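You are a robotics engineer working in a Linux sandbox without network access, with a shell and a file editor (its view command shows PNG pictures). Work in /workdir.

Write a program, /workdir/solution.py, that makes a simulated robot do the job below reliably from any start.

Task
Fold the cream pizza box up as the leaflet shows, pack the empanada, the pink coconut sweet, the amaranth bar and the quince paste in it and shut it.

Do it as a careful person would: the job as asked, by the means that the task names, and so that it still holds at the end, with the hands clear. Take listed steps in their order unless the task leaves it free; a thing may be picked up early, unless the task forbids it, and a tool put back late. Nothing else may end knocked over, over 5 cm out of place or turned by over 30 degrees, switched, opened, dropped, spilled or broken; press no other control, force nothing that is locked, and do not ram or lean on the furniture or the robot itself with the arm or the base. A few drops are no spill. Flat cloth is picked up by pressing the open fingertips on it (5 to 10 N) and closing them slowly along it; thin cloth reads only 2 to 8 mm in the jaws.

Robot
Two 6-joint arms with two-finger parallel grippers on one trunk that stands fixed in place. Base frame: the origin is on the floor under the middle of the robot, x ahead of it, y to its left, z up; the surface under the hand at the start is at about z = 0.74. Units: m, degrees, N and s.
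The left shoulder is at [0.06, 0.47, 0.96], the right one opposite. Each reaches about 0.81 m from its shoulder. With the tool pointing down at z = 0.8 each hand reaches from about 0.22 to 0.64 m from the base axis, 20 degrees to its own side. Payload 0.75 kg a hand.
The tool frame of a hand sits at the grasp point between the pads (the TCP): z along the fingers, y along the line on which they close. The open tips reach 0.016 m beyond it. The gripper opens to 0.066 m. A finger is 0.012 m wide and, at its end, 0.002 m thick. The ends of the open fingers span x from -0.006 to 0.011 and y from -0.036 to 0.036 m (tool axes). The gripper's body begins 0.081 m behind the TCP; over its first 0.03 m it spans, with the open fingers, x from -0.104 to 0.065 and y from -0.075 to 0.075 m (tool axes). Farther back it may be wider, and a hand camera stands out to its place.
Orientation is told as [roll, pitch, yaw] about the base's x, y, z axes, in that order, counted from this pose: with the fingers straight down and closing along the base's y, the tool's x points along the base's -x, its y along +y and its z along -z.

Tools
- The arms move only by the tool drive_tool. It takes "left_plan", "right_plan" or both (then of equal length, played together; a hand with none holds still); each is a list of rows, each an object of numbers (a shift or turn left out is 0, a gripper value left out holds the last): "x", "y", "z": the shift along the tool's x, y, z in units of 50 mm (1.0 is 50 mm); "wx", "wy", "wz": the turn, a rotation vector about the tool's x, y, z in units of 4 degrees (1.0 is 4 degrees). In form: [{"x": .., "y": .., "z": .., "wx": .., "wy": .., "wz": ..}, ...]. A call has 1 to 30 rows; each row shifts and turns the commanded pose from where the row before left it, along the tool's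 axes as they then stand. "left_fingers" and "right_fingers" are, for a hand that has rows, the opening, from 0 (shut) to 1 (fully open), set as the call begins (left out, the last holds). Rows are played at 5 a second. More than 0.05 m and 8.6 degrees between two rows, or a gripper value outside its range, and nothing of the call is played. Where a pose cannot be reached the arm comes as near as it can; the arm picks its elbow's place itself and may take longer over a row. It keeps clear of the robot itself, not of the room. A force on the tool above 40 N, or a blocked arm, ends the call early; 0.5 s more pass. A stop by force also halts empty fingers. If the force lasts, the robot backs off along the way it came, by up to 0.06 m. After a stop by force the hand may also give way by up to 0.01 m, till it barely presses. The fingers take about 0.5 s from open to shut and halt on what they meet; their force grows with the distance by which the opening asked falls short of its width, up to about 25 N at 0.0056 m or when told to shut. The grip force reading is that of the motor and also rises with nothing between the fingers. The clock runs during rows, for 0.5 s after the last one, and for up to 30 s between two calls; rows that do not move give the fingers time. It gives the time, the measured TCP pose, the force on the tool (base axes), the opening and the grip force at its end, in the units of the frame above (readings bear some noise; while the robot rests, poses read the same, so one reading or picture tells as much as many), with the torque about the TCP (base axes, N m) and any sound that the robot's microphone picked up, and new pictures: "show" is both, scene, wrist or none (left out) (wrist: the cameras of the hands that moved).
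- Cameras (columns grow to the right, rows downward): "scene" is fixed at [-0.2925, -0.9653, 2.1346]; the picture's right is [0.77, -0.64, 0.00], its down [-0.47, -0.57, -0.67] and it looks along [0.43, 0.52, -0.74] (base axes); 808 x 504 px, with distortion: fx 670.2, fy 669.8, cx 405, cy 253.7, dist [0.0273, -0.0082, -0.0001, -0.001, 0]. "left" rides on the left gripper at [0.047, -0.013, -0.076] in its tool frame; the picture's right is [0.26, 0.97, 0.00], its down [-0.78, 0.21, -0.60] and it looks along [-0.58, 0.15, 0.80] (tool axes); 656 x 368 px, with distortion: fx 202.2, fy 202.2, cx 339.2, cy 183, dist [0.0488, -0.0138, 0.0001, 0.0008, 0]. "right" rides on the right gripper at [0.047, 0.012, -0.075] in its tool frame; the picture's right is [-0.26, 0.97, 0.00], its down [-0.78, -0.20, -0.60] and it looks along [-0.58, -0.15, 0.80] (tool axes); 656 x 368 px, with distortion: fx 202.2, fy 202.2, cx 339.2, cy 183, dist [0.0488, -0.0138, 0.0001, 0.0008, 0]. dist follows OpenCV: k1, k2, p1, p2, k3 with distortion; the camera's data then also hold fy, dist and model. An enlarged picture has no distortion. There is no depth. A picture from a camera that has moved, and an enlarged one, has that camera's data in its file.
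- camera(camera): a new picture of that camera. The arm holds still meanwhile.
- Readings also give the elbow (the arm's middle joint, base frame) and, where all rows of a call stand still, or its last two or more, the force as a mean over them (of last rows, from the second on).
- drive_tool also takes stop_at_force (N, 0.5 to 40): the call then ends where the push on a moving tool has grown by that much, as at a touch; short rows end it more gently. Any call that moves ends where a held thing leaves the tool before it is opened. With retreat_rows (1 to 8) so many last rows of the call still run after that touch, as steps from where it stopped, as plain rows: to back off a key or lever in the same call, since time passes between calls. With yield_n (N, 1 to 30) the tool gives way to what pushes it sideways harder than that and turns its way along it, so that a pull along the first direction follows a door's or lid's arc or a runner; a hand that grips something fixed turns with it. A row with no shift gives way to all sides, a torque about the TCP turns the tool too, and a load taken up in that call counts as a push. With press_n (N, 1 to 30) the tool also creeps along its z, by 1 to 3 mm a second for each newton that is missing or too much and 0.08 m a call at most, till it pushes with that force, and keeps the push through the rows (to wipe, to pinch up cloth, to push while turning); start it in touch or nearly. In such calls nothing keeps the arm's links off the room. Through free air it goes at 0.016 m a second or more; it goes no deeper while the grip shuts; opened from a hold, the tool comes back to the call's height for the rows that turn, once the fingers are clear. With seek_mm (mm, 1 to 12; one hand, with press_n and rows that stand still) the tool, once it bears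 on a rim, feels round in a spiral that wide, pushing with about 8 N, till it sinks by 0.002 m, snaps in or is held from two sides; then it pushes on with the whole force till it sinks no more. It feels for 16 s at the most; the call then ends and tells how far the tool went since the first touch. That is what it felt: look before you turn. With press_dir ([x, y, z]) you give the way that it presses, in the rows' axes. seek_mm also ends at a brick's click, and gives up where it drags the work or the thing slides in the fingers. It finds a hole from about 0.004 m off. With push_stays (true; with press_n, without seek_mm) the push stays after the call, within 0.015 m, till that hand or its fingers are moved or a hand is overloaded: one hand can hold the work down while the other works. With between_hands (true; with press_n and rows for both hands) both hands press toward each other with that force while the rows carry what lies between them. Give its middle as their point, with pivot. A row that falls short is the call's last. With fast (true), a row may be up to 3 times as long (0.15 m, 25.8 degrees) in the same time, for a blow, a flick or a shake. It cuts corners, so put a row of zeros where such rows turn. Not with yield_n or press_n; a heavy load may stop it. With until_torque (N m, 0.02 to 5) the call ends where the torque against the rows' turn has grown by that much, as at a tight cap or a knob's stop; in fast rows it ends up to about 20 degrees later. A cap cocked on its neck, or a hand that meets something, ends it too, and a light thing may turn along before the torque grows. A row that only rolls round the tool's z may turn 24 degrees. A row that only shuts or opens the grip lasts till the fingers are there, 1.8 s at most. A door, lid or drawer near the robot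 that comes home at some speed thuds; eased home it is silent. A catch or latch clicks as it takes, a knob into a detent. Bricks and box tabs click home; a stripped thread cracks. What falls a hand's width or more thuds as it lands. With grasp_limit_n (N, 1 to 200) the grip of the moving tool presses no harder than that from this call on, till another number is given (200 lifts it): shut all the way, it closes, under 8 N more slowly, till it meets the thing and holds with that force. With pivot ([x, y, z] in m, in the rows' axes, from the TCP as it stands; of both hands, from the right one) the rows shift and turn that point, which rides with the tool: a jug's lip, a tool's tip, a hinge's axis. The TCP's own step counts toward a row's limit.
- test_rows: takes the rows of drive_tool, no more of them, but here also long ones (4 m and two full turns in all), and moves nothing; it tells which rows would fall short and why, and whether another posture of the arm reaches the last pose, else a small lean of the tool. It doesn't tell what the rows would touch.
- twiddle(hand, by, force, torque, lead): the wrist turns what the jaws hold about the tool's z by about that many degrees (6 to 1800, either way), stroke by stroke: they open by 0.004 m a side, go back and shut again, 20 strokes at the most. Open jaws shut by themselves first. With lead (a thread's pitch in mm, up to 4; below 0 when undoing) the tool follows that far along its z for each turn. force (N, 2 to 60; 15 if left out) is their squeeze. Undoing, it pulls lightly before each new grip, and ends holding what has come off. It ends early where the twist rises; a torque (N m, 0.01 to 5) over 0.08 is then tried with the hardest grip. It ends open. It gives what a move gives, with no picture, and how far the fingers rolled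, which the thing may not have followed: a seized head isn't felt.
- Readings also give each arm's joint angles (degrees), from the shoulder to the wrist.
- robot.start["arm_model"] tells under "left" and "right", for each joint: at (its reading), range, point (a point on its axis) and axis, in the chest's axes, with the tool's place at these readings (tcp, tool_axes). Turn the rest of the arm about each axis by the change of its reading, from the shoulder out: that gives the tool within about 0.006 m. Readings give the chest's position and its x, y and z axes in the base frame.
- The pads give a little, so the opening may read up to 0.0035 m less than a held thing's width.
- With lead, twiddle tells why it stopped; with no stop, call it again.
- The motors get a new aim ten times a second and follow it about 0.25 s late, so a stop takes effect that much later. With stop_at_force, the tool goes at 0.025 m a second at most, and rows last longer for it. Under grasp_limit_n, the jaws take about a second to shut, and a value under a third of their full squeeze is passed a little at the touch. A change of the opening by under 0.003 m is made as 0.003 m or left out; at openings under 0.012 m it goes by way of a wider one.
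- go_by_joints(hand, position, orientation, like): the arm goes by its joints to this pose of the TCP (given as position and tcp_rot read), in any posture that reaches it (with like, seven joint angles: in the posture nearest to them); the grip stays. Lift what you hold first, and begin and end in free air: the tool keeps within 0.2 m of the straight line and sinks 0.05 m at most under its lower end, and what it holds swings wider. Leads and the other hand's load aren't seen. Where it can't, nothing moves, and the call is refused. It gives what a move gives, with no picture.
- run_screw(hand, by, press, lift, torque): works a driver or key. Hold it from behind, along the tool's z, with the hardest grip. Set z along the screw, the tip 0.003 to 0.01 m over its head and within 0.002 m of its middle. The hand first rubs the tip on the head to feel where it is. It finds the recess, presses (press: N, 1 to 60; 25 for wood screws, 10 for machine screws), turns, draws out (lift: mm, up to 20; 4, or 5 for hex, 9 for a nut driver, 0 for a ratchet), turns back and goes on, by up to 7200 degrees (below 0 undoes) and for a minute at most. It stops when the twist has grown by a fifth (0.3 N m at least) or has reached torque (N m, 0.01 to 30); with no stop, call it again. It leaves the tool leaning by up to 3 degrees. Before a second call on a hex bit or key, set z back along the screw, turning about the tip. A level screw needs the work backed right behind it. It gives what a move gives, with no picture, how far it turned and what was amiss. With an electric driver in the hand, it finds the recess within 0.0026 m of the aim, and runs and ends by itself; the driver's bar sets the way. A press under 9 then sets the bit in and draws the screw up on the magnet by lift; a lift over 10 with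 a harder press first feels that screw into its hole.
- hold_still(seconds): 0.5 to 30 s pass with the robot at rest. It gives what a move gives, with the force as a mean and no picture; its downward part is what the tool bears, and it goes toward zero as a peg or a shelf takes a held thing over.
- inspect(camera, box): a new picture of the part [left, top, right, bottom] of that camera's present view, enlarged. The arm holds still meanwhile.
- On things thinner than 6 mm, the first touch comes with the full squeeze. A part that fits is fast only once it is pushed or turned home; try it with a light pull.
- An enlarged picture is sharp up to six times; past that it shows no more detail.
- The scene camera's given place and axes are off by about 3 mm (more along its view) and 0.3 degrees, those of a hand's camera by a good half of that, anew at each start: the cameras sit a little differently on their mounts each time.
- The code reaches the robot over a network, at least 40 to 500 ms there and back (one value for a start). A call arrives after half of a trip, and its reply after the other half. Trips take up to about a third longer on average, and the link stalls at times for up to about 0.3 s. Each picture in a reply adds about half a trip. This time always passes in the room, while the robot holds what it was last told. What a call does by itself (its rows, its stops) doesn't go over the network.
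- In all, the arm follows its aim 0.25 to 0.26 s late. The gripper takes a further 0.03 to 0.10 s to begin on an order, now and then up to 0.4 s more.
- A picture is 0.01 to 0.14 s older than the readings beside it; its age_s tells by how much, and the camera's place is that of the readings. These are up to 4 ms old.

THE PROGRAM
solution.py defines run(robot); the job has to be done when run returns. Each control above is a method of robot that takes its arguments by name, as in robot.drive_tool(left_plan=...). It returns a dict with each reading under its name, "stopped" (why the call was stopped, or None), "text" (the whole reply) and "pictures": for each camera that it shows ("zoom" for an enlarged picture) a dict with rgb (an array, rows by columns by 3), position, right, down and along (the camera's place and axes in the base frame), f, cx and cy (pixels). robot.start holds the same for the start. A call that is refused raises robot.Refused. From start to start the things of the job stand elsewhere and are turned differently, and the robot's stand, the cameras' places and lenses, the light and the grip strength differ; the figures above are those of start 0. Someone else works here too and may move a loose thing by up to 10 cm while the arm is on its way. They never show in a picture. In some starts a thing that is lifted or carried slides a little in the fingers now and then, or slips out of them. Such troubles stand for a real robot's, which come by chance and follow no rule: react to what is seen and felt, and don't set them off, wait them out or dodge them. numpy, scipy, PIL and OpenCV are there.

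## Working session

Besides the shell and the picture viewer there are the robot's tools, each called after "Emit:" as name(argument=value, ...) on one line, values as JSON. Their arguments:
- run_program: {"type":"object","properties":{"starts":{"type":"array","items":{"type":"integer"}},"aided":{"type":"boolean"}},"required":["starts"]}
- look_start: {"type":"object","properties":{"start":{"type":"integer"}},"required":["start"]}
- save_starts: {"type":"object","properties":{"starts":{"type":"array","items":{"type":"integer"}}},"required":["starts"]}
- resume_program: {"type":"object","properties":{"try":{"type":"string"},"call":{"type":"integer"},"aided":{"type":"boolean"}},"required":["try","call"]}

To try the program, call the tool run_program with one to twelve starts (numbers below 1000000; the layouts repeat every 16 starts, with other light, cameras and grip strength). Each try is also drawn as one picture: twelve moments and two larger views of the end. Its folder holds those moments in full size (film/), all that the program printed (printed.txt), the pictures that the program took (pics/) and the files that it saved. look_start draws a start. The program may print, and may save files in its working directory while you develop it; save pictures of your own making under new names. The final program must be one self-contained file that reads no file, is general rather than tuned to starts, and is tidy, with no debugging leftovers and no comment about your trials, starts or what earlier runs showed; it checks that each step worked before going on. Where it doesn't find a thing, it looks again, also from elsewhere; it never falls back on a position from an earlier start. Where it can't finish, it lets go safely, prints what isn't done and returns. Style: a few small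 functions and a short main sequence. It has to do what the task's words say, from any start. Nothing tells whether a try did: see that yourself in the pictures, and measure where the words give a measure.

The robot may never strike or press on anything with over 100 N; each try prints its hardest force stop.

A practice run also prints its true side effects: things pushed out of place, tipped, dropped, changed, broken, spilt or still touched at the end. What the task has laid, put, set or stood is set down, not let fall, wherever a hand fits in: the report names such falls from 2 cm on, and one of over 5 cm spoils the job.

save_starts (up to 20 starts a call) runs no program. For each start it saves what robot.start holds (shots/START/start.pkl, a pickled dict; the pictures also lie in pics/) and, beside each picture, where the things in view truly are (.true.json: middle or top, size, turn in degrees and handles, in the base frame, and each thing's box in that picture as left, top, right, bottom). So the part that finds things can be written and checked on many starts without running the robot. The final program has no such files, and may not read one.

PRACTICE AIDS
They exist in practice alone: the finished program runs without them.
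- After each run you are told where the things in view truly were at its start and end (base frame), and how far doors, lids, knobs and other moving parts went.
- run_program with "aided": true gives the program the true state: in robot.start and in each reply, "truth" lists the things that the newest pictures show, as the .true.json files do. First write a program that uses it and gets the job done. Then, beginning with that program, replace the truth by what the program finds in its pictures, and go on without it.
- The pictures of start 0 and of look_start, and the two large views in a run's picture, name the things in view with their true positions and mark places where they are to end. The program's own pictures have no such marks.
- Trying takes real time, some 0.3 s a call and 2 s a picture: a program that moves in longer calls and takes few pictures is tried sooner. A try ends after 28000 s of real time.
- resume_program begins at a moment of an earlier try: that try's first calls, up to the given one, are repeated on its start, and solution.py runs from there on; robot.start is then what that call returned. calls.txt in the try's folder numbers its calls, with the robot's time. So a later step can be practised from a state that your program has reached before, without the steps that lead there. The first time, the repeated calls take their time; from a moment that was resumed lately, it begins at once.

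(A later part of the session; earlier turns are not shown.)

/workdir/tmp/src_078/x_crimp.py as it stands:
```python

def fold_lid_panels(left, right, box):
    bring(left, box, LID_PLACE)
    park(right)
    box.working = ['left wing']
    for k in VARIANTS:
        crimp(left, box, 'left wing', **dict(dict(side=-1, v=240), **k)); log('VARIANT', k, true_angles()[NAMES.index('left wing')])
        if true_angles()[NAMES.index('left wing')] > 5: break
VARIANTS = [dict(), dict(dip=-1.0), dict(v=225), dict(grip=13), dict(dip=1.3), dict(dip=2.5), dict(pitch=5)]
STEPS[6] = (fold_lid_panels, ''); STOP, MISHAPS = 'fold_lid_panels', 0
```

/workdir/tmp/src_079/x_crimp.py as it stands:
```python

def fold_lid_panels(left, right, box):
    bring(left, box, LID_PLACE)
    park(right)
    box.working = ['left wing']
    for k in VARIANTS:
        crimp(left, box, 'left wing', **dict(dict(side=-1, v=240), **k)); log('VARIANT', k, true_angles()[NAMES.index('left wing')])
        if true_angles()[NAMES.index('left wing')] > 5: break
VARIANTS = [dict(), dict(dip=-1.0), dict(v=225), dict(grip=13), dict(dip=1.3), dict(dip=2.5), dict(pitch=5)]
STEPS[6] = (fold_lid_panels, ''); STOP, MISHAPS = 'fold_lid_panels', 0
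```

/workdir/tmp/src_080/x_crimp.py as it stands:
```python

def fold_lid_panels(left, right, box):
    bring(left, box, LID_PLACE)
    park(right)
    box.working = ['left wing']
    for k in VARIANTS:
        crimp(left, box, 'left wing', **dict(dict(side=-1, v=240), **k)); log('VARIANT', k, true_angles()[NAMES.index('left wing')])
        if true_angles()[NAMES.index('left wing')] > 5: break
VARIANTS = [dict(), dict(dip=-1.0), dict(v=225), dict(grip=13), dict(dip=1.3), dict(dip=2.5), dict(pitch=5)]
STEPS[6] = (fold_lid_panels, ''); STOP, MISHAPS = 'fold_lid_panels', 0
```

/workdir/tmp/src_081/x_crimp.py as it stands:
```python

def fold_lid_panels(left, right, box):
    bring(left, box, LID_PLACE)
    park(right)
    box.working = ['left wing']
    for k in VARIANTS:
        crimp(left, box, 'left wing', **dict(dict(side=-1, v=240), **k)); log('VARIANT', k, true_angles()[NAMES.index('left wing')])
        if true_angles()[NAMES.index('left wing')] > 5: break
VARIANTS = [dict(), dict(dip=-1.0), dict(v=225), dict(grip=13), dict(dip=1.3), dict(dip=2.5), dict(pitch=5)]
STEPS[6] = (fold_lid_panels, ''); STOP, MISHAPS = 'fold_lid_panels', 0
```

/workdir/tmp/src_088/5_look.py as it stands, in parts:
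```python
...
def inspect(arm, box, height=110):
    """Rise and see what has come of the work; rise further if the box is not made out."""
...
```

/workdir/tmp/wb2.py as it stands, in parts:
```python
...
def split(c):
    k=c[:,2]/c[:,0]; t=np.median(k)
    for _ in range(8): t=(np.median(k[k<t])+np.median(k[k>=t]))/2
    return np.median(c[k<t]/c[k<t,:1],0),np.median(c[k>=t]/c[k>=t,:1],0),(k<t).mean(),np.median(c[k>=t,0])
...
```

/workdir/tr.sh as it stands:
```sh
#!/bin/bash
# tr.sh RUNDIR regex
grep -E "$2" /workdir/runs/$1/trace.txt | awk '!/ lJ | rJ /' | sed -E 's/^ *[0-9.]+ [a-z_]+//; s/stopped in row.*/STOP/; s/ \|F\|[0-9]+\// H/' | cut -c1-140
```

View /workdir/tmp/a.png

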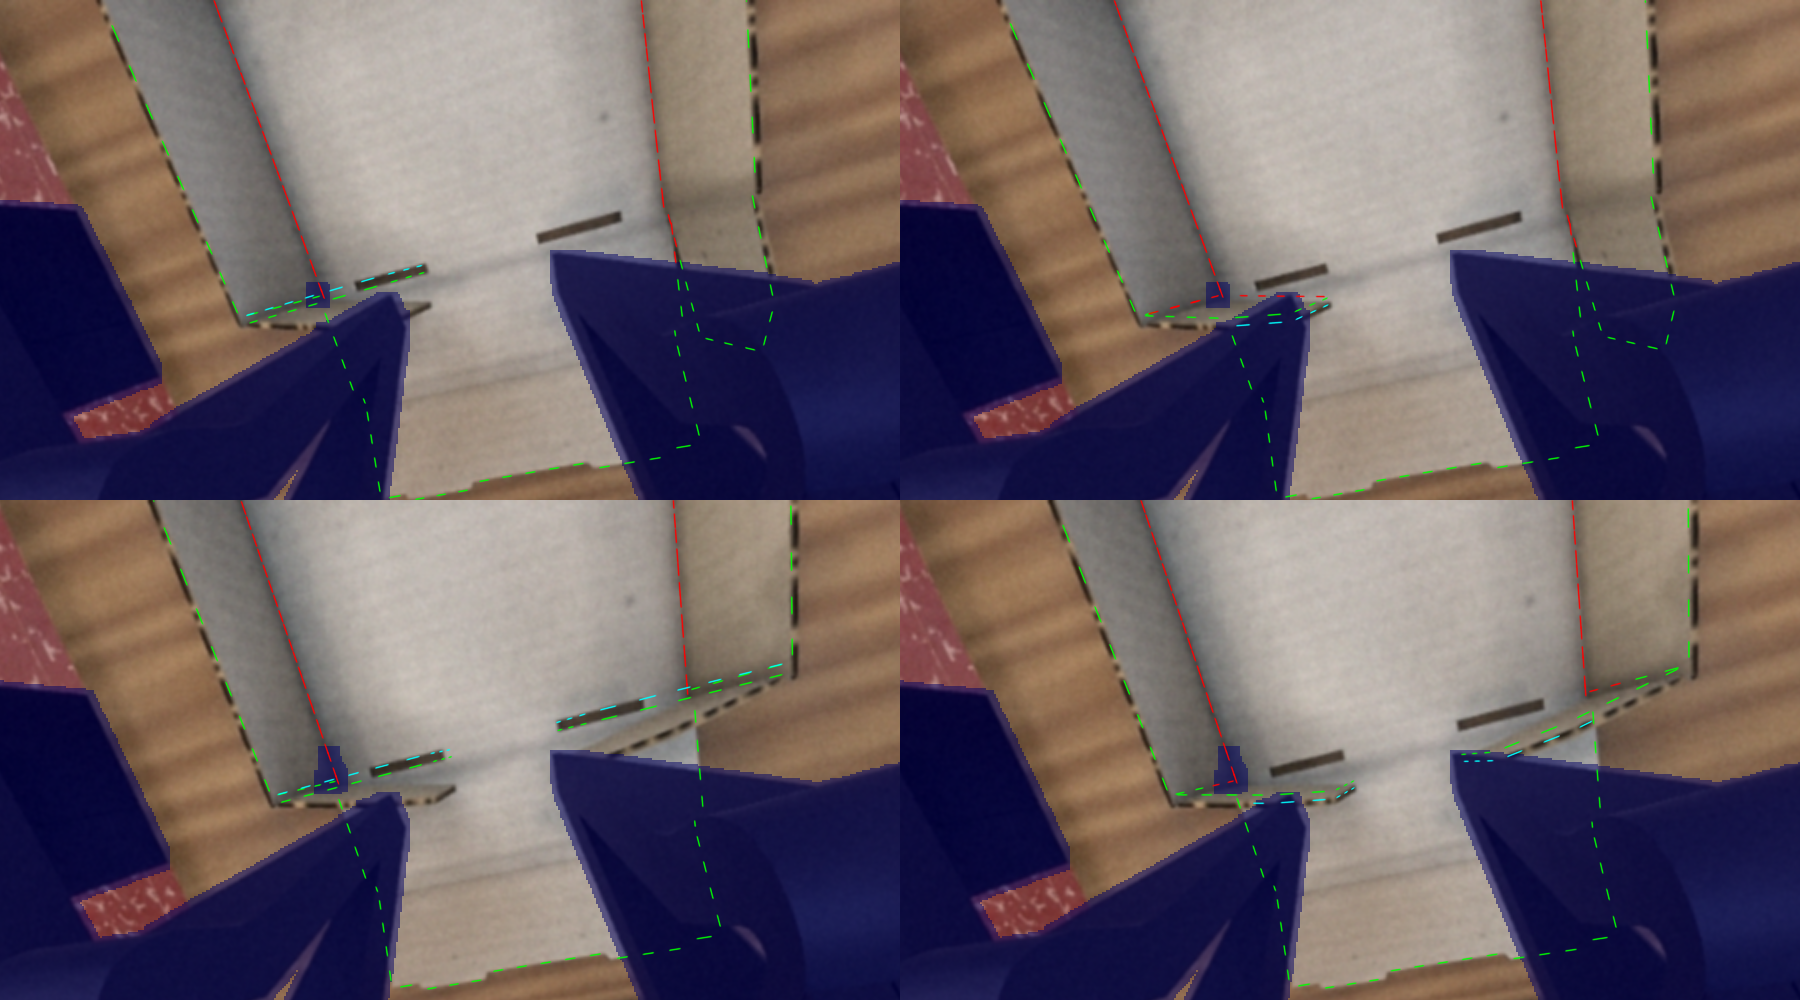

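```bash
cd /workdir
cat > solution.py <<'E'
def run(robot):
    s = robot.start
    print({k: v for k, v in s.items() if k.startswith(('left_', 'right_', 'time'))})
    r = robot.camera(camera='scene')
    for t in r['truth']:
        if 'now' in t: print(t['name'][16:], round(t['now'], 1), end='; ')
        elif t['name'] == 'cream pizza box': print(t['centre'], t['yaw'], end='; ')
    robot.camera(camera='right'); robot.camera(camera='left')
    robot.inspect(camera='scene', box=[330, 190, 570, 340])
E
```

```text
(no output)
```

Emit:
resume_program(try="092_start249", call=311, aided=true)

```text
start 249: the program ran to its end; ended at 639 s after 4 calls; force stops 0; side effects: sweet box is still touched; picture: runs/094_start249/film.png
truly, at the start (base frame, m): cream pizza box middle [0.399, 0.026, 0.741], turned -8.0 degrees; empanada middle [0.413, -0.248, 0.759], turned 102.0 degrees; cream pizza box inside top [0.399, 0.028, 0.743], turned -8.0 degrees; pink coconut sweet middle [0.496, -0.224, 0.759], turned 12.0 degrees; amaranth bar middle [0.517, -0.325, 0.758], turned 98.0 degrees; quince paste middle [0.436, -0.348, 0.758], turned 106.0 degrees; sweets board middle [0.466, -0.286, 0.744], turned 12.0 degrees; cream pizza box left side middle [0.294, 0.042, 0.741], turned to 0.0 degrees (shut 90.0, open 0.0); cream pizza box left front ear middle [0.278, -0.07, 0.741], turned to -0.0 degrees (shut 90.0, open 0.0); cream pizza box left back ear middle [0.31, 0.151, 0.741], turned to 0.0 degrees (shut 90.0, open 0.0); cream pizza box front wall middle [0.383, -0.084, 0.741], turned to -0.0 degrees (shut 90.0, open 0.0); cream pizza box back wall middle [0.415, 0.136, 0.741], turned to -0.0 degrees (shut 90.0, open 0.0); cream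 pizza box wall top middle [0.379, -0.112, 0.741], turned to -0.0 degrees (shut 90.0, open 0.0); cream pizza box inner wall middle [0.375, -0.139, 0.741], turned to 0.0 degrees (shut 90.0, open 0.0); cream pizza box right side middle [0.504, 0.011, 0.741], turned to 0.0 degrees (shut 90.0, open 0.0); cream pizza box left lid wing middle [0.336, 0.258, 0.741], turned to 0.0 degrees (shut 90.0, open 0.0)
truly, at the end (base frame, m): cream pizza box middle [0.418, 0.079, 0.742], turned 11.0 degrees; empanada middle [0.413, -0.248, 0.759], turned 102.0 degrees; cream pizza box inside top [0.417, 0.081, 0.743], turned 11.0 degrees; pink coconut sweet middle [0.496, -0.224, 0.759], turned 12.0 degrees; amaranth bar middle [0.517, -0.325, 0.758], turned 98.0 degrees; quince paste middle [0.436, -0.348, 0.758], turned 106.0 degrees; cream pizza box left front ear middle [0.353, -0.048, 0.765], turned to -4.2 degrees (shut 90.0, open 0.0); cream pizza box left side middle [0.333, 0.062, 0.766], turned to 77.8 degrees (shut 90.0, open 0.0); cream pizza box left back ear middle [0.337, 0.161, 0.771], turned to 63.1 degrees (shut 90.0, open 0.0); cream pizza box front wall middle [0.44, -0.03, 0.742], turned to 0.0 degrees (shut 90.0, open 0.0); cream pizza box back wall middle [0.396, 0.189, 0.741], turned to -0.0 degrees (shut 90.0, open 0.0); cream pizza box wall top middle [0.445, -0.057, 0.742], turned to 0.1 degrees (shut 90.0, open 0.0); cream pizza box right back ear middle [0.461, 0.184, 0.772], turned to 68.0 degrees (shut 90.0, open 0.0); cream pizza box right side middle [0.504, 0.097, 0.765], turned to 75.2 degrees (shut 90.0, open 0.0); cream pizza box inner wall middle [0.45, -0.082, 0.751], turned to 24.0 degrees (shut 90.0, open 0.0); cream pizza box right front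 ear middle [0.53, -0.012, 0.764], turned to -9.3 degrees (shut 90.0, open 0.0)
truly, parts that move: cream pizza box left side turns from 90 (shut) to 0 (open) degrees: 0 at the start, 0 to 139.8 on the way, 77.8 at the end; cream pizza box left front ear turns from 90 (shut) to 0 (open) degrees: -0 at the start, -18 to -0 on the way, -4.2 at the end; cream pizza box left back ear turns from 90 (shut) to 0 (open) degrees: 0 at the start, -11 to 133.8 on the way, 63.1 at the end; cream pizza box front wall turns from 90 (shut) to 0 (open) degrees: -0 at the start, -0.1 to 0.6 on the way, 0 at the end; cream pizza box back wall turns from 90 (shut) to 0 (open) degrees: -0 at the start, -0 to 0.1 on the way, -0 at the end; cream pizza box wall top turns from 90 (shut) to 0 (open) degrees: -0 at the start, -0.4 to 14.3 on the way, 0.1 at the end; cream pizza box inner wall turns from 90 (shut) to 0 (open) degrees: 0 at the start, -0.1 to 49.8 on the way, 24 at the end; cream pizza box right side turns from 90 (shut) to 0 (open) degrees: 0 at the start, 0 to 138.4 on the way, 75.2 at the end
{'time': 636.7, 'left_position': [0.3867, 0.1, 0.7617], 'left_tcp_rot': [-0.9, 25.9, 88.0], 'left_ft_force': [-0.4, 0.5, -0.5], 'left_ft_torque': [-0.02, 0.01, 0.03], 'left_grip_width': 0.06, 'left_grasp_force': 0.0, 'left_joint angles': [40.9, 37.3, 0.0, 100.3, 39.9, 31.0, 96.4], 'left_elbow': [0.2329, 0.3201, 1.1631], 'right_position': [0.3571, -0.0107, 0.7636], 'right_tcp_rot': [-2.7, 19.8, -91.5], 'right_ft_force': [-9.0, -12.1, 2.9], 'right_ft_torque': [0.18, -0.14, -0.08], 'right_grip_width': 0.0411, 'right_grasp_force': 0.0, 'right_joint angles': [52.1, 45.1, 0.0, 81.3, 21.5, 40.9, 128.3], 'right_elbow': [0.2159, -0.2687, 1.1289]}
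[0.418, 0.079, 0.742] 11.0; left front ear -4.2; left side 77.8; left back ear 63.1; front wall 0.0; back wall -0.0; wall top 0.1; right back ear 68.0; right side 75.2; inner wall 24.0; right front ear -9.3;
```

```bash
cd /workdir && cp tmp/solution_092.py solution.py; sed -n 247,311p runs/092_start249/calls.txt | cut -c1-60 | awk '{printf "%s | ", $0} NR%5==0{print ""}'; echo; ./tr.sh 093_start249 'hold|turn_ear:left|crimp:IW' | tail -62 | head -62; ls runs/094_start249/pics
```

```text
247 528.6 s camera | 248 531.0 s drive_tool | 249 532.6 s drive_tool | 250 533.7 s drive_tool | 251 536.4 s drive_tool | 
252 537.8 s drive_tool | 253 539.1 s drive_tool | 254 540.5 s drive_tool | 255 541.5 s drive_tool | 256 541.9 s camera | 
257 542.4 s camera | 258 544.4 s drive_tool | 259 548.1 s drive_tool | 260 548.5 s camera | 261 549.0 s camera | 
262 552.3 s drive_tool | 263 553.9 s drive_tool | 264 554.9 s drive_tool | 265 558.8 s drive_tool | 266 559.1 s camera | 
267 559.6 s camera | 268 561.9 s drive_tool | 269 563.2 s drive_tool | 270 564.4 s drive_tool | 271 566.5 s drive_tool | 
272 568.5 s drive_tool | 273 570.6 s drive_tool | 274 572.8 s drive_tool | 275 574.5 s drive_tool | 276 577.7 s drive_tool | 
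277 579.5 s drive_tool | 278 580.7 s drive_tool | 279 582.5 s drive_tool | 280 584.1 s drive_tool | 281 585.2 s drive_tool | 
282 585.5 s camera | 283 586.0 s camera | 284 587.7 s go_by_joints | 285 590.2 s drive_tool | 286 590.5 s camera | 
287 591.0 s camera | 288 593.3 s drive_tool | 289 595.0 s drive_tool | 290 596.0 s drive_tool | 291 598.1 s drive_tool | 
292 600.1 s drive_tool | 293 601.7 s drive_tool | 294 604.1 s drive_tool | 295 606.4 s drive_tool | 296 609.1 s drive_tool | 
297 610.5 s drive_tool | 298 612.0 s drive_tool | 299 613.2 s drive_tool | 300 615.2 s drive_tool | 301 617.0 s drive_tool | 
302 618.0 s drive_tool | 303 618.4 s camera | 304 618.9 s camera | 305 620.7 s drive_tool | 306 626.6 s drive_tool | 
307 627.0 s camera | 308 627.5 s camera | 309 629.6 s drive_tool | 310 631.7 s drive_tool | 311 636.7 s drive_tool | 

:left:738 l2 +[-102,126,61.7] -[-62,126,61.7] w39.9 g0 F[4,-0,6] H19  
:left:961 l5 +[-95,126,9.1] -[-55,126,9.2] w39.9 g0 F[-8,3,6] H19  
:left:962 l19 +[-54,64,8.1] -[-14,64,8.3] w39.9 g0 F[5,-0,0] H19 SL78 BL136 
:left:963 lW +[-54,64,7.8] -[-15,64,8.0] w39.6 g0 F[2,0,-0] H19 SL77 
:left:964 l10 +[-53,112,65.6] -[-13,112,65.6] w39.9 g0 F[-3,0,-8] H19 BL79 
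:left:967 l3 +[-17,89,90.5] -[23,90,90.6] w39.9 g0 F[-10,6,1] H19  
:left:745 l1 +[-16,89,93.4] -[24,89,93.3] w39.9 g0 F[-1,-0,-7] H20  
:734 l1 +[-32,-38,107.3] -[34,-38,107.7] w66.0 g0 F[2,-3,-7] H2  
:734 l6 +[-30,40,106.4] -[30,40,106.7] w60.0 g0 F[10,-10,-4] H3  
:738 l4 +[-31,42,15.7] -[29,42,15.7] w60.0 g0 F[4,-2,4] H3  
:809 l4 +[-31,41,5.7] -[29,42,5.7] w60.0 g0 F[-8,7,8] H2 BL65 BR68 
:810 l1 +[-31,42,5.2] -[29,42,5.4] w60.0 g0 F[-2,4,11] H2  box387,41,0 
:IW:734 r14 +[-1,-130,86.4] -[-1,-196,83.2] w66.0 g0 F[-8,-9,2] H13  
:IW:738 r3 +[-0,-129,17.5] -[-0,-195,14.0] w66.0 g0 F[1,3,5] H13  
:IW:898 r3 +[-1,-131,5.4] -[-0,-197,2.1] w66.0 g0 F[-3,-2,7] H12  
:IW:899 r1 +[-0,-132,5.1] -[-0,-197,2.0] w65.4 g0 F[4,4,17] H11  
:IW:902 r6 +[-0,-135,4.5] -[-1,-191,2.1] w55.8 g11 F[-1,-5,21] H11  
:IW:902 r6 +[-0,-135,4.4] -[-1,-191,3.0] w55.8 g11 F[-6,-11,19] H13  
:IW:902 r4 +[-0,-135,4.7] -[-1,-189,15.1] w55.2 g10 F[-7,-14,20] H12 WT8 IW8 
:IW:902 r4 +[-1,-135,4.9] -[-2,-184,27.0] w54.3 g10 F[-9,-20,22] H12 WT14 IW16 
:IW:902 r4 +[-1,-136,5.3] -[-2,-176,36.6] w51.3 g10 F[-14,-26,24] H13 WT11 IW36 
:IW:905 r9 +[-1,-139,4.8] -[-1,-177,35.2] w48.9 g11 F[-11,-21,19] H14 WT8 IW37 
:IW:908 r5 +[-0,-138,4.9] -[-1,-190,25.5] w55.8 g0 F[6,4,10] H14 WT1 IW16 
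:IW:909 r2 +[-2,-133,5.6] -[-2,-191,28.1] w61.8 g0 F[-1,-1,-6] H14  
:IW:912 r5 +[-3,-126,50.7] -[-3,-188,74.0] w65.7 g0 F[-0,-2,-6] H13  
:IW:914 r4 +[-3,-204,72.7] -[-3,-265,95.9] w65.7 g0 F[8,12,-3] H13  
:IW:745 r1 +[-3,-204,72.6] -[-4,-266,95.8] w65.7 g0 F[8,12,-4] H13  
:IW:734 r6 +[-0,-129,83.2] -[-0,-195,81.2] w65.7 g0 F[9,12,-3] H12  
:IW:738 r3 +[1,-132,25.0] -[1,-197,23.4] w65.7 g0 F[2,2,4] H13  
:IW:898 r4 +[1,-132,4.5] -[0,-197,3.0] w65.4 g0 F[-2,-4,7] H12  
:IW:899 r1 +[1,-132,4.5] -[0,-197,2.5] w64.8 g0 F[4,3,23] H10  
:IW:902 r6 +[1,-134,4.3] -[-0,-188,2.7] w54.6 g10 F[-4,-9,18] H13  
:IW:902 r6 +[1,-134,4.3] -[-0,-188,3.5] w54.6 g9 F[-5,-10,19] H13 IW17 
:IW:902 r4 +[1,-133,4.6] -[-0,-186,15.2] w53.4 g9 F[-6,-12,19] H13 WT5 IW28 
:IW:902 r4 +[1,-136,4.8] -[-0,-181,25.1] w49.5 g8 F[-8,-18,22] H12 WT8 IW39 
:IW:902 r4 +[1,-136,5.2] -[-1,-173,33.8] w46.8 g6 F[-14,-28,24] H12 IW56 
:IW:905 r9 +[0,-137,5.5] -[-0,-173,33.8] w45.6 g7 F[-6,-13,18] H13 WT3 IW61 
:IW:908 r3 +[1,-136,4.9] -[1,-182,29.6] w52.2 g0 F[7,7,10] H15 IW36 
:IW:908 r3 +[1,-136,4.7] -[0,-188,22.1] w54.6 g0 F[7,5,11] H13 WT1 IW31 
:IW:909 r2 +[-1,-132,5.5] -[-1,-189,24.6] w60.9 g0 F[3,4,-6] H15  
:IW:912 r6 +[-5,-123,59.4] -[-5,-185,79.7] w65.7 g0 F[-0,-1,-7] H13  
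:IW:914 r4 +[-6,-202,75.2] -[-6,-264,95.4] w65.7 g0 F[8,11,-3] H13  
:IW:745 r1 +[-6,-202,75.0] -[-6,-265,95.2] w65.7 g0 F[8,12,-4] H12  
:left:734 r1 +[-6,-203,85.6] -[-6,-265,105.9] w65.7 g0 F[0,-1,-8] H13  
:left:734 r21 +[-70,-131,95.1] -[-111,-131,95.0] w40.8 g0 F[9,10,-4] H12  
:left:738 r2 +[-70,-131,62.8] -[-111,-131,62.7] w40.8 g0 F[1,3,5] H13  
:left:961 r5 +[-57,-131,8.8] -[-98,-131,8.8] w40.8 g0 F[-8,-8,5] H12  
:left:962 r20 +[-10,-63,9.1] -[-51,-63,9.1] w40.8 g0 F[-8,-13,3] H14 FL134 
:left:963 rW +[-10,-62,9.7] -[-50,-62,9.6] w40.8 g0 F[-7,-10,2] H12 FL136 
:left:964 r10 +[-11,-116,65.4] -[-51,-116,65.4] w40.8 g0 F[-2,-1,-8] H12 SL76 FL78 
:left:967 r2 +[24,-91,91.7] -[-17,-91,91.6] w40.8 g0 F[-11,-10,0] H12  
:left:745 r1 +[25,-91,94.4] -[-16,-91,94.4] w40.8 g0 F[-2,-1,-8] H13  
:734 l5 +[-33,44,106.3] -[27,44,106.2] w60.0 g0 F[-2,2,-7] H6  
:734 l3 +[-13,43,106.2] -[11,44,106.2] w24.0 g0 F[-9,9,2] H7  
:738 l4 +[-14,41,16.3] -[10,41,16.3] w24.0 g0 F[-8,8,5] H8  
:809 l4 +[-13,40,5.9] -[11,40,6.0] w24.0 g0 F[-8,8,5] H8  
:810 l1 +[-13,39,5.4] -[12,39,5.5] w24.3 g0 F[6,-6,18] H8  
:734 l1 +[-33,-38,106.9] -[33,-39,107.3] w66.0 g0 F[2,-3,-6] H5  
:734 l6 +[-13,41,105.9] -[11,41,105.8] w24.0 g0 F[12,-10,-2] H4  
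:738 l4 +[-14,41,15.6] -[10,41,15.6] w24.0 g0 F[4,-2,4] H3  
:809 l4 +[-14,42,6.0] -[10,42,6.0] w24.0 g0 F[-7,6,7] H3  
:810 l1 +[-14,41,5.5] -[10,41,5.5] w24.0 g0 F[1,-1,19] H4  
358_scene.json
358_scene.png
359_right.json
359_right.png
360_left.json
360_left.png
361_zoom.json
361_zoom.png
```

```bash
cd /workdir && cat > solution.py <<'E'
import numpy as np
def show(tag, s): print(tag, {k: v for k, v in s.items() if k.endswith(('position', 'ft_force', 'time', 'stopped', 'width')) and 'chest' not in k})
def run(robot):
    s = robot.start; show('start', s); print(s.get('text', '')[:900])
    r = robot.camera(camera='scene')
    for t in r['truth']:
        if 'now' in t: print(t['name'][16:], round(t['now'], 1), end='; ')
        elif t['name'] == 'cream pizza box': print(t['centre'], t['yaw'], end='; ')
    print()
    r = robot.hold_still(seconds=1); show('still', r)
    p = np.array(r['right_position']) + [0, 0, 0.005]
    r = robot.go_by_joints(hand='right', position=p.tolist(), orientation=r['right_tcp_rot']); show('joints', r)
    r = robot.hold_still(seconds=1); show('still', r)
    robot.inspect(camera='scene', box=[330, 190, 570, 340])
E
```

```text
(no output)
```

Emit:
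resume_program(try="092_start249", call=281, aided=true)

```text
start 249: the program ran to its end; ended at 591 s after 5 calls; force stops 0; side effects: sweet box is still touched; picture: runs/095_start249/film.png
truly, at the start (base frame, m): cream pizza box middle [0.399, 0.026, 0.741], turned -8.0 degrees; empanada middle [0.413, -0.248, 0.759], turned 102.0 degrees; cream pizza box inside top [0.399, 0.028, 0.743], turned -8.0 degrees; pink coconut sweet middle [0.496, -0.224, 0.759], turned 12.0 degrees; amaranth bar middle [0.517, -0.325, 0.758], turned 98.0 degrees; quince paste middle [0.436, -0.348, 0.758], turned 106.0 degrees; sweets board middle [0.466, -0.286, 0.744], turned 12.0 degrees; cream pizza box left side middle [0.294, 0.042, 0.741], turned to 0.0 degrees (shut 90.0, open 0.0); cream pizza box left front ear middle [0.278, -0.07, 0.741], turned to -0.0 degrees (shut 90.0, open 0.0); cream pizza box left back ear middle [0.31, 0.151, 0.741], turned to 0.0 degrees (shut 90.0, open 0.0); cream pizza box front wall middle [0.383, -0.084, 0.741], turned to -0.0 degrees (shut 90.0, open 0.0); cream pizza box back wall middle [0.415, 0.136, 0.741], turned to -0.0 degrees (shut 90.0, open 0.0); cream pizza box wall top middle [0.379, -0.112, 0.741], turned to -0.0 degrees (shut 90.0, open 0.0); cream pizza box inner wall middle [0.375, -0.139, 0.741], turned to 0.0 degrees (shut 90.0, open 0.0); cream pizza box right side middle [0.504, 0.011, 0.741], turned to 0.0 degrees (shut 90.0, open 0.0); cream pizza box left lid wing middle [0.336, 0.258, 0.741], turned to 0.0 degrees (shut 90.0, open 0.0)
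truly, at the end (base frame, m): cream pizza box middle [0.388, 0.049, 0.741], turned 0.0 degrees; empanada middle [0.413, -0.248, 0.759], turned 102.0 degrees; cream pizza box inside top [0.388, 0.05, 0.743], turned 0.0 degrees; pink coconut sweet middle [0.496, -0.224, 0.759], turned 12.0 degrees; amaranth bar middle [0.517, -0.325, 0.758], turned 98.0 degrees; quince paste middle [0.436, -0.348, 0.758], turned 106.0 degrees; cream pizza box back wall middle [0.388, 0.16, 0.741], turned to 0.0 degrees (shut 90.0, open 0.0); cream pizza box left back ear middle [0.324, 0.144, 0.771], turned to 63.3 degrees (shut 90.0, open 0.0); cream pizza box right back ear middle [0.452, 0.142, 0.772], turned to 68.0 degrees (shut 90.0, open 0.0); cream pizza box left side middle [0.301, 0.049, 0.765], turned to 75.1 degrees (shut 90.0, open 0.0); cream pizza box right side middle [0.476, 0.049, 0.765], turned to 75.2 degrees (shut 90.0, open 0.0); cream pizza box inner wall middle [0.388, -0.117, 0.747], turned to 12.4 degrees (shut 90.0, open 0.0); cream pizza box wall top middle [0.388, -0.09, 0.742], turned to 0.0 degrees (shut 90.0, open 0.0); cream pizza box front wall middle [0.388, -0.063, 0.741], turned to -0.0 degrees (shut 90.0, open 0.0); cream pizza box lid middle [0.388, 0.266, 0.741], turned to -0.0 degrees (shut 90.0, open 0.0); sweets board middle [0.466, -0.286, 0.744], turned 12.0 degrees
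truly, parts that move: cream pizza box left side turns from 90 (shut) to 0 (open) degrees: 0 at the start, 0 to 139.8 on the way, 75.1 at the end; cream pizza box left front ear turns from 90 (shut) to 0 (open) degrees: -0 at the start, -18 to -0 on the way, -6.3 at the end; cream pizza box left back ear turns from 90 (shut) to 0 (open) degrees: 0 at the start, -11 to 133.8 on the way, 63.3 at the end; cream pizza box front wall turns from 90 (shut) to 0 (open) degrees: -0 at the start, -0.1 to 0.6 on the way, -0 at the end; cream pizza box back wall turns from 90 (shut) to 0 (open) degrees: -0 at the start, -0 to 0.1 on the way, 0 at the end; cream pizza box wall top turns from 90 (shut) to 0 (open) degrees: -0 at the start, -0.4 to 14.3 on the way, 0 at the end; cream pizza box inner wall turns from 90 (shut) to 0 (open) degrees: 0 at the start, -0.1 to 35 on the way, 12.4 at the end; cream pizza box right side turns from 90 (shut) to 0 (open) degrees: 0 at the start, 0 to 138.4 on the way, 75.2 at the end
start {'stopped': None, 'time': 585.2, 'left_position': [0.3869, 0.0998, 0.7617], 'left_ft_force': [0.3, 0.6, 0.9], 'left_grip_width': 0.06, 'right_position': [0.3852, -0.1878, 0.8652], 'right_ft_force': [8.5, 12.3, -2.8], 'right_grip_width': 0.066}
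time: 585.2
left_position: [0.3869, 0.0998, 0.7617]
left_tcp_rot: [-1.1, 26.1, 87.9]
left_ft_force: [0.3, 0.6, 0.9]
left_mean force: [0.54, 0.24, 1.46]
left_ft_torque: [0.04, 0.18, -0.08]
left_grip_width: 0.06
left_grasp_force: 0.3
left_joint angles: [40.9, 37.3, 0.0, 100.4, 40.4, 30.8, 95.9]
left_elbow: [0.233, 0.32, 1.163]
right_position: [0.3852, -0.1878, 0.8652]
right_tcp_rot: [-21.5, -13.8, 0.1]
right_ft_force: [8.5, 12.3, -2.8]
right_mean force: [8.73, 12.41, -2.53]
right_ft_torque: [-0.17, 0.17, -0.19]
right_grip_width: 0.066
right_grasp_force: 0.0
right_joint angles: [51.7, 28.0, 0.0, 92.2, -25.1, 70.9, 64.9]
right_elbow: [0.1801, -0.3181, 1.197]
right joints allow a turn about the tool's z of: [110.0, -240.0]
chest position: [0.0, 0.0, 0.9598]
chest axes: [[1.0, 0.0, 0.0], [0.0, 1.0, 0.0], [0.0, 0.0, 1.0]]
[0.388, 0.049, 0.741] 0.0; back wall 0.0; left back ear 63.3; right back ear 68.0; left side 75.1; right side 75.2; inner wall 12.4; wall top 0.0; front wall -0.0; lid -0.0; 
still {'stopped': None, 'time': 587.5, 'left_position': [0.3869, 0.0998, 0.7617], 'left_ft_force': [0.7, 0.7, 0.5], 'left_grip_width': 0.06, 'right_position': [0.3851, -0.1882, 0.8653], 'right_ft_force': [7.6, 10.1, -4.0], 'right_grip_width': 0.066}
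joints {'stopped': None, 'time': 588.5, 'left_position': [0.3869, 0.0998, 0.7617], 'left_ft_force': [0.0, -0.5, 2.5], 'left_grip_width': 0.06, 'right_position': [0.3841, -0.1891, 0.8657], 'right_ft_force': [-2.2, -2.4, 0.5], 'right_grip_width': 0.066}
still {'stopped': None, 'time': 590.5, 'left_position': [0.3869, 0.0998, 0.7617], 'left_ft_force': [-0.3, -0.4, 1.1], 'left_grip_width': 0.06, 'right_position': [0.384, -0.1892, 0.8655], 'right_ft_force': [-3.1, -2.1, 0.9], 'right_grip_width': 0.066}
```

```bash
cd /workdir && cat > solution.py <<'E'
def run(robot):
    s = robot.start; print(s['stopped']); print('\n'.join(l for l in s['text'].split('\n') if not any(w in l for w in ('torque:', 'joint angles', 'elbow', 'chest'))))
E
grep -h -B1 -A0 -E 'TEXT|STOP' runs/093_*/log.txt | cut -c1-200 | grep -E 'TEXT|STOP' | sed -E 's/[0-9.]+/N/g' | sort | uniq -c
```

```text
      6   STOP crimp:IW stopped in row N (right hand): the force on the tool passed its limit 
      1   STOP roll_front stopped (right hand): the held thing left the tool; the commanded pose
      5   STOP roll_front stopped in row N (right hand): the held thing left the tool; the comma
      6   TEXT N heard: click, click
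```

Emit:
resume_program(try="092_start249", call=276)

```text
start 249: the program ran to its end; ended at 578 s after 0 calls; force stops 0; side effects: sweet box is still touched; picture: runs/096_start249/film.png
truly, at the start (base frame, m): cream pizza box middle [0.399, 0.026, 0.741], turned -8.0 degrees; empanada middle [0.413, -0.248, 0.759], turned 102.0 degrees; cream pizza box inside top [0.399, 0.028, 0.743], turned -8.0 degrees; pink coconut sweet middle [0.496, -0.224, 0.759], turned 12.0 degrees; amaranth bar middle [0.517, -0.325, 0.758], turned 98.0 degrees; quince paste middle [0.436, -0.348, 0.758], turned 106.0 degrees; sweets board middle [0.466, -0.286, 0.744], turned 12.0 degrees; cream pizza box left side middle [0.294, 0.042, 0.741], turned to 0.0 degrees (shut 90.0, open 0.0); cream pizza box left front ear middle [0.278, -0.07, 0.741], turned to -0.0 degrees (shut 90.0, open 0.0); cream pizza box left back ear middle [0.31, 0.151, 0.741], turned to 0.0 degrees (shut 90.0, open 0.0); cream pizza box front wall middle [0.383, -0.084, 0.741], turned to -0.0 degrees (shut 90.0, open 0.0); cream pizza box back wall middle [0.415, 0.136, 0.741], turned to -0.0 degrees (shut 90.0, open 0.0); cream pizza box wall top middle [0.379, -0.112, 0.741], turned to -0.0 degrees (shut 90.0, open 0.0); cream pizza box inner wall middle [0.375, -0.139, 0.741], turned to 0.0 degrees (shut 90.0, open 0.0); cream pizza box right side middle [0.504, 0.011, 0.741], turned to 0.0 degrees (shut 90.0, open 0.0); cream pizza box left lid wing middle [0.336, 0.258, 0.741], turned to 0.0 degrees (shut 90.0, open 0.0)
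truly, at the end (base frame, m): cream pizza box middle [0.388, 0.049, 0.741], turned 0.0 degrees; empanada middle [0.413, -0.248, 0.759], turned 102.0 degrees; cream pizza box inside top [0.388, 0.051, 0.743], turned 0.0 degrees; pink coconut sweet middle [0.496, -0.224, 0.759], turned 12.0 degrees; amaranth bar middle [0.517, -0.325, 0.758], turned 98.0 degrees; quince paste middle [0.436, -0.348, 0.758], turned 106.0 degrees; cream pizza box wall top middle [0.388, -0.09, 0.742], turned to -0.4 degrees (shut 90.0, open 0.0); cream pizza box inner wall middle [0.388, -0.117, 0.747], turned to 12.4 degrees (shut 90.0, open 0.0); cream pizza box front wall middle [0.388, -0.062, 0.742], turned to 0.0 degrees (shut 90.0, open 0.0); cream pizza box back wall middle [0.388, 0.16, 0.741], turned to 0.0 degrees (shut 90.0, open 0.0); cream pizza box left back ear middle [0.324, 0.144, 0.771], turned to 63.3 degrees (shut 90.0, open 0.0); cream pizza box right back ear middle [0.451, 0.142, 0.772], turned to 68.0 degrees (shut 90.0, open 0.0); cream pizza box left front ear middle [0.297, -0.063, 0.764], turned to -6.3 degrees (shut 90.0, open 0.0); cream pizza box left side middle [0.3, 0.049, 0.765], turned to 75.1 degrees (shut 90.0, open 0.0); cream pizza box right front ear middle [0.481, -0.063, 0.764], turned to -9.3 degrees (shut 90.0, open 0.0); cream pizza box right side middle [0.476, 0.049, 0.765], turned to 75.2 degrees (shut 90.0, open 0.0)
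truly, parts that move: cream pizza box left side turns from 90 (shut) to 0 (open) degrees: 0 at the start, 0 to 139.8 on the way, 75.1 at the end; cream pizza box left front ear turns from 90 (shut) to 0 (open) degrees: -0 at the start, -18 to -0 on the way, -6.3 at the end; cream pizza box left back ear turns from 90 (shut) to 0 (open) degrees: 0 at the start, -11 to 133.8 on the way, 63.3 at the end; cream pizza box front wall turns from 90 (shut) to 0 (open) degrees: -0 at the start, -0.1 to 0.6 on the way, 0 at the end; cream pizza box back wall turns from 90 (shut) to 0 (open) degrees: -0 at the start, -0 to 0.1 on the way, 0 at the end; cream pizza box wall top turns from 90 (shut) to 0 (open) degrees: -0 at the start, -0.4 to 14.3 on the way, -0.4 at the end; cream pizza box inner wall turns from 90 (shut) to 0 (open) degrees: 0 at the start, -0.1 to 35 on the way, 12.4 at the end; cream pizza box right side turns from 90 (shut) to 0 (open) degrees: 0 at the start, 0 to 138.4 on the way, 75.2 at the end
None
time: 577.7
left_position: [0.3868, 0.1, 0.7616]
left_tcp_rot: [-1.1, 26.0, 87.9]
left_ft_force: [0.6, 0.6, 1.5]
left_mean force: [0.93, 0.21, 2.21]
left_grip_width: 0.06
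left_grasp_force: 0.5
right_position: [0.3855, -0.1017, 0.7769]
right_tcp_rot: [-39.0, -9.8, 3.4]
right_ft_force: [-5.7, -10.1, -0.6]
right_mean force: [-6.39, -11.37, -0.49]
right_grip_width: 0.0414
right_grasp_force: 0.0
right joints allow a turn about the tool's z of: [110.0, -230.0]
```

Emit:
resume_program(try="092_start249", call=275)

```text
start 249: the program ran to its end; ended at 575 s after 0 calls; force stops 0; side effects: sweet box is still touched; sweet box front is still touched; sweet box inner is still touched; picture: runs/097_start249/film.png
truly, at the start (base frame, m): cream pizza box middle [0.399, 0.026, 0.741], turned -8.0 degrees; empanada middle [0.413, -0.248, 0.759], turned 102.0 degrees; cream pizza box inside top [0.399, 0.028, 0.743], turned -8.0 degrees; pink coconut sweet middle [0.496, -0.224, 0.759], turned 12.0 degrees; amaranth bar middle [0.517, -0.325, 0.758], turned 98.0 degrees; quince paste middle [0.436, -0.348, 0.758], turned 106.0 degrees; sweets board middle [0.466, -0.286, 0.744], turned 12.0 degrees; cream pizza box left side middle [0.294, 0.042, 0.741], turned to 0.0 degrees (shut 90.0, open 0.0); cream pizza box left front ear middle [0.278, -0.07, 0.741], turned to -0.0 degrees (shut 90.0, open 0.0); cream pizza box left back ear middle [0.31, 0.151, 0.741], turned to 0.0 degrees (shut 90.0, open 0.0); cream pizza box front wall middle [0.383, -0.084, 0.741], turned to -0.0 degrees (shut 90.0, open 0.0); cream pizza box back wall middle [0.415, 0.136, 0.741], turned to -0.0 degrees (shut 90.0, open 0.0); cream pizza box wall top middle [0.379, -0.112, 0.741], turned to -0.0 degrees (shut 90.0, open 0.0); cream pizza box inner wall middle [0.375, -0.139, 0.741], turned to 0.0 degrees (shut 90.0, open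 0.0); cream pizza box right side middle [0.504, 0.011, 0.741], turned to 0.0 degrees (shut 90.0, open 0.0); cream pizza box left lid wing middle [0.336, 0.258, 0.741], turned to 0.0 degrees (shut 90.0, open 0.0)
truly, at the end (base frame, m): cream pizza box middle [0.387, 0.048, 0.741], turned 0.0 degrees; empanada middle [0.413, -0.248, 0.759], turned 102.0 degrees; cream pizza box inside top [0.387, 0.05, 0.743], turned 0.0 degrees; pink coconut sweet middle [0.496, -0.224, 0.759], turned 12.0 degrees; amaranth bar middle [0.517, -0.325, 0.758], turned 98.0 degrees; quince paste middle [0.436, -0.348, 0.758], turned 106.0 degrees; cream pizza box inner wall middle [0.386, -0.111, 0.76], turned to 35.4 degrees (shut 90.0, open 0.0); cream pizza box wall top middle [0.386, -0.091, 0.742], turned to 10.3 degrees (shut 90.0, open 0.0); cream pizza box front wall middle [0.386, -0.063, 0.741], turned to -0.1 degrees (shut 90.0, open 0.0); cream pizza box back wall middle [0.388, 0.159, 0.741], turned to 0.0 degrees (shut 90.0, open 0.0); cream pizza box left back ear middle [0.324, 0.144, 0.771], turned to 63.3 degrees (shut 90.0, open 0.0); cream pizza box right back ear middle [0.451, 0.141, 0.772], turned to 68.0 degrees (shut 90.0, open 0.0); cream pizza box left front ear middle [0.296, -0.064, 0.764], turned to -6.3 degrees (shut 90.0, open 0.0); cream pizza box left side middle [0.299, 0.049, 0.765], turned to 75.1 degrees (shut 90.0, open 0.0); cream pizza box right front ear middle [0.479, -0.065, 0.764], turned to -9.3 degrees (shut 90.0, open 0.0); cream pizza box right side middle [0.475, 0.048, 0.765], turned to 75.2 degrees (shut 90.0, open 0.0)
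truly, parts that move: cream pizza box left side turns from 90 (shut) to 0 (open) degrees: 0 at the start, 0 to 139.8 on the way, 75.1 at the end; cream pizza box left front ear turns from 90 (shut) to 0 (open) degrees: -0 at the start, -18 to -0 on the way, -6.3 at the end; cream pizza box left back ear turns from 90 (shut) to 0 (open) degrees: 0 at the start, -11 to 133.8 on the way, 63.3 at the end; cream pizza box front wall turns from 90 (shut) to 0 (open) degrees: -0 at the start, -0.1 to 0.6 on the way, -0.1 at the end; cream pizza box back wall turns from 90 (shut) to 0 (open) degrees: -0 at the start, -0 to 0.1 on the way, 0 at the end; cream pizza box wall top turns from 90 (shut) to 0 (open) degrees: -0 at the start, -0 to 14.3 on the way, 10.3 at the end; cream pizza box inner wall turns from 90 (shut) to 0 (open) degrees: 0 at the start, -0.1 to 35.4 on the way, 35.4 at the end; cream pizza box right side turns from 90 (shut) to 0 (open) degrees: 0 at the start, 0 to 138.4 on the way, 75.2 at the end
None
time: 574.5
left_position: [0.3863, 0.0999, 0.761]
left_tcp_rot: [-1.0, 25.9, 87.8]
left_ft_force: [-2.2, 2.9, 11.3]
left_grip_width: 0.0603
left_grasp_force: 0.5
right_position: [0.3846, -0.1006, 0.775]
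right_tcp_rot: [-38.6, -9.8, 3.5]
right_ft_force: [-14.6, -26.8, 24.0]
right_grip_width: 0.0507
right_grasp_force: 10.2
right joints allow a turn about the tool's z of: [110.0, -230.0]
```

```bash
cd /workdir && cp tmp/solution_092.py solution.py; cp -r src tmp/src_092; ls -d runs/*/data | tr '\n' ' '; ls runs/*/trace.txt | cut -d/ -f2 | cut -c1-3 | uniq -c | tr '\n' ' '; cat src/x_crimp.py
cat > tmp/of.py <<'E'
import re,glob,collections
out=[]
for f in sorted(glob.glob('runs/08[0-9]_*/trace.txt')+glob.glob('runs/09*/trace.txt')):
    last={}
    for l in open(f):
        m=re.match(r'\s*([\d.]+) (\S*) ([lr])(\S+) .*\|F\|(\d+)/(\d+)(.*)',l)
        if not m: continue
        h=m[3]; o='l' if h=='r' else 'r'; fo=int(m[6])
        if o in last and last[o]>=7 and fo<0.55*last[o]: out.append((m[2],last[o],fo,'STOP' if 'stopped' in m[7] else '',f[5:17],m[1]))
        last[h]=int(m[5]); last[o]=fo
c=collections.defaultdict(list)
for t,a,b,s,f,tm in out: c[t.rsplit(':',1)[0]+s].append('%d>%d'%(a,b))
for k,v in sorted(c.items()): print(k,len(v),' '.join(v[:14]))
E
python3 tmp/of.py
```

```text
runs/093_start208/data runs/093_start233/data runs/093_start240/data runs/093_start249/data runs/093_start256/data runs/093_start265/data       1 062       8 063       1 064       1 065       1 066       8 067       1 070       1 072       1 073       9 074      12 080      12 082       1 083       1 084       1 085       1 086      10 087       8 089       8 090       6 091       6 093 
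def trial(left, box, panels):
    for name, side, v in panels:
        box.working = [name]
        for k in range(3):
            crimp(left, box, name, k, side, v); log('VARIANT', name, k, true_angles()[NAMES.index(name)])
            if true_angles()[NAMES.index(name)] > 4: break
def fold_lid_panels(left, right, box):
    if not D.get('ready'):
        bring(left, box, LID_PLACE)
        park(right)
    trial(left, box, (('right wing', 1, 240), ('flap', 1, None), ('left wing', -1, 240)))
def fold_sides(left, right, box):
    bring(left, box, SIDES_PLACE)
    park(right)
    trial(left, box, (('right side', 1, 55), ('left side', -1, 30)))
    bring(left, box, LID_PLACE)
    trial(left, box, (('right wing', 1, 240), ('flap', 1, None), ('left wing', -1, 240)))
    raise StopIteration
STEPS[6] = (fold_lid_panels, ''); STEPS[2] = (fold_sides, ''); STOP, MISHAPS = 'fold_lid_panels', 0
bring 1 11>6
calibrate 1 11>6
crimp:IWSTOP 9 15>3 13>2 11>3 13>5 13>5 12>3 12>4 13>6 13>2
crimp:SR 2 11>6 13>7
hold 17 13>7 8>4 15>7 11>6 12>2 13>2 9>2 13>3 13>6 14>3 7>3 11>6 8>4 7>0
park 14 18>7 25>9 11>6 12>5 11>6 11>5 16>4 7>2 13>5 14>5 12>6 29>13 13>5 17>7
pinch_ear:leftSTOP 4 13>5 14>2 18>4 15>4
press_front 3 32>14 25>13 29>10
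press_frontSTOP 1 15>1
roll_front 1 8>2
roll_frontSTOP 19 18>4 18>4 18>4 17>4 19>3 18>6 19>4 18>4 18>3 19>3 20>3 17>4 18>4 20>6
sweep:WL 1 33>18
take 1 8>4
tuck_lid 4 13>7 12>5 15>8 13>7
withdraw 6 10>2 13>7 17>1 10>3 8>1 14>3
```

```bash
cd /workdir && cat > tmp/cf.py <<'E'
"""force sequence and result of each crimp of one panel"""
import re,glob,sys
for f in sorted(sum([glob.glob('runs/%s_*/trace.txt'%r) for r in sys.argv[2:]],[])):
    seq=[];res=[];iw='0';mx=0
    for l in open(f):
        if ' crimp:'+sys.argv[1] not in l:
            if seq: res.append(' '.join(seq)+' max%d>%s'%(mx,iw)); seq=[]; mx=0
            continue
        m=re.search(r'\|F\|(\d+)/(\d+)(.*)',l); a=re.search(sys.argv[1]+r'(-?\d+)',m[3]); z=float(re.search(r'\+\[[^]]*,([-\d.]+)\]',l)[1]); z2=float(re.search(r'-\[[^]]*,([-\d.]+)\]',l)[1])
        if a: iw=a[1]; mx=max(mx,int(iw))
        if min(z,z2)<9 and int(m[1])>15 or 'stopped' in l: seq.append('STOP' if 'stopped' in l else m[1])
        if min(z,z2)>40 and seq: res.append(' '.join(seq)+' max%d>%s'%(mx,iw)); seq=[]; mx=0
    print(f[5:17],' | '.join(res))
E
python3 tmp/cf.py IW 093 087 082 | cut -c1-220
```

```text
082_start202 23 23 23 30 36 23 max38>16 | 21 20 21 26 33 20 max63>33
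082_start204 19 29 27 32 31 21 max38>16 | 22 19 23 31 38 31 max63>28
082_start208 25 24 27 32 STOP max15>12 | 18 21 24 25 37 17 16 max52>24 | 21 19 19 25 32 21 17 max66>35
082_start209 21 23 24 29 36 25 max35>15 | 20 18 23 29 38 28 max57>24
082_start211 23 24 23 30 37 32 16 max35>14 | 21 22 25 32 STOP max49>49
082_start212 27 23 24 30 36 31 max37>17 | 19 21 23 28 35 32 max63>33
082_start213 24 22 20 26 32 max34>13 | 22 20 19 30 32 24 16 max52>26
082_start214 22 22 23 32 34 30 max35>15 | 20 19 20 27 34 24 max58>30
082_start215 22 29 25 31 36 25 max38>17 | 21 21 23 28 34 26 max64>31
082_start220 19 28 26 31 27 16 max15>7 | 23 24 24 29 30 25 max40>17 | 18 18 22 24 23 18 max61>32
082_start221 22 27 26 30 25 30 max39>17 | 18 19 23 27 21 29 max67>32
082_start222 22 28 25 29 37 31 max36>14 | 21 21 24 30 39 23 max59>30
087_start145 
087_start149 
087_start204 
087_start208 
087_start211 
087_start222 
087_start57/ 
087_start63/ 
087_start91/ 
087_start96/ 
093_start208 23 23 23 25 30 38 28 max36>14 | 24 21 22 23 31 32 20 16 max64>26
093_start233 27 22 25 25 31 STOP max34>34 | 22 23 23 26 34 STOP max37>22 | 19 20 20 24 27 33 26 max64>33
093_start240 25 24 26 26 34 STOP max32>32 | 22 21 23 29 32 39 26 max53>26
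093_start249 18 21 23 25 31 38 30 max37>16 | 23 21 22 23 29 39 24 max61>31
093_start256 24 26 25 26 32 STOP max32>32 | 21 21 20 25 33 STOP max48>48 | 21 18 21 22 25 35 22 16 max63>33
093_start265 22 28 28 25 31 STOP max29>29 | 19 26 24 28 31 39 20 max52>25
```

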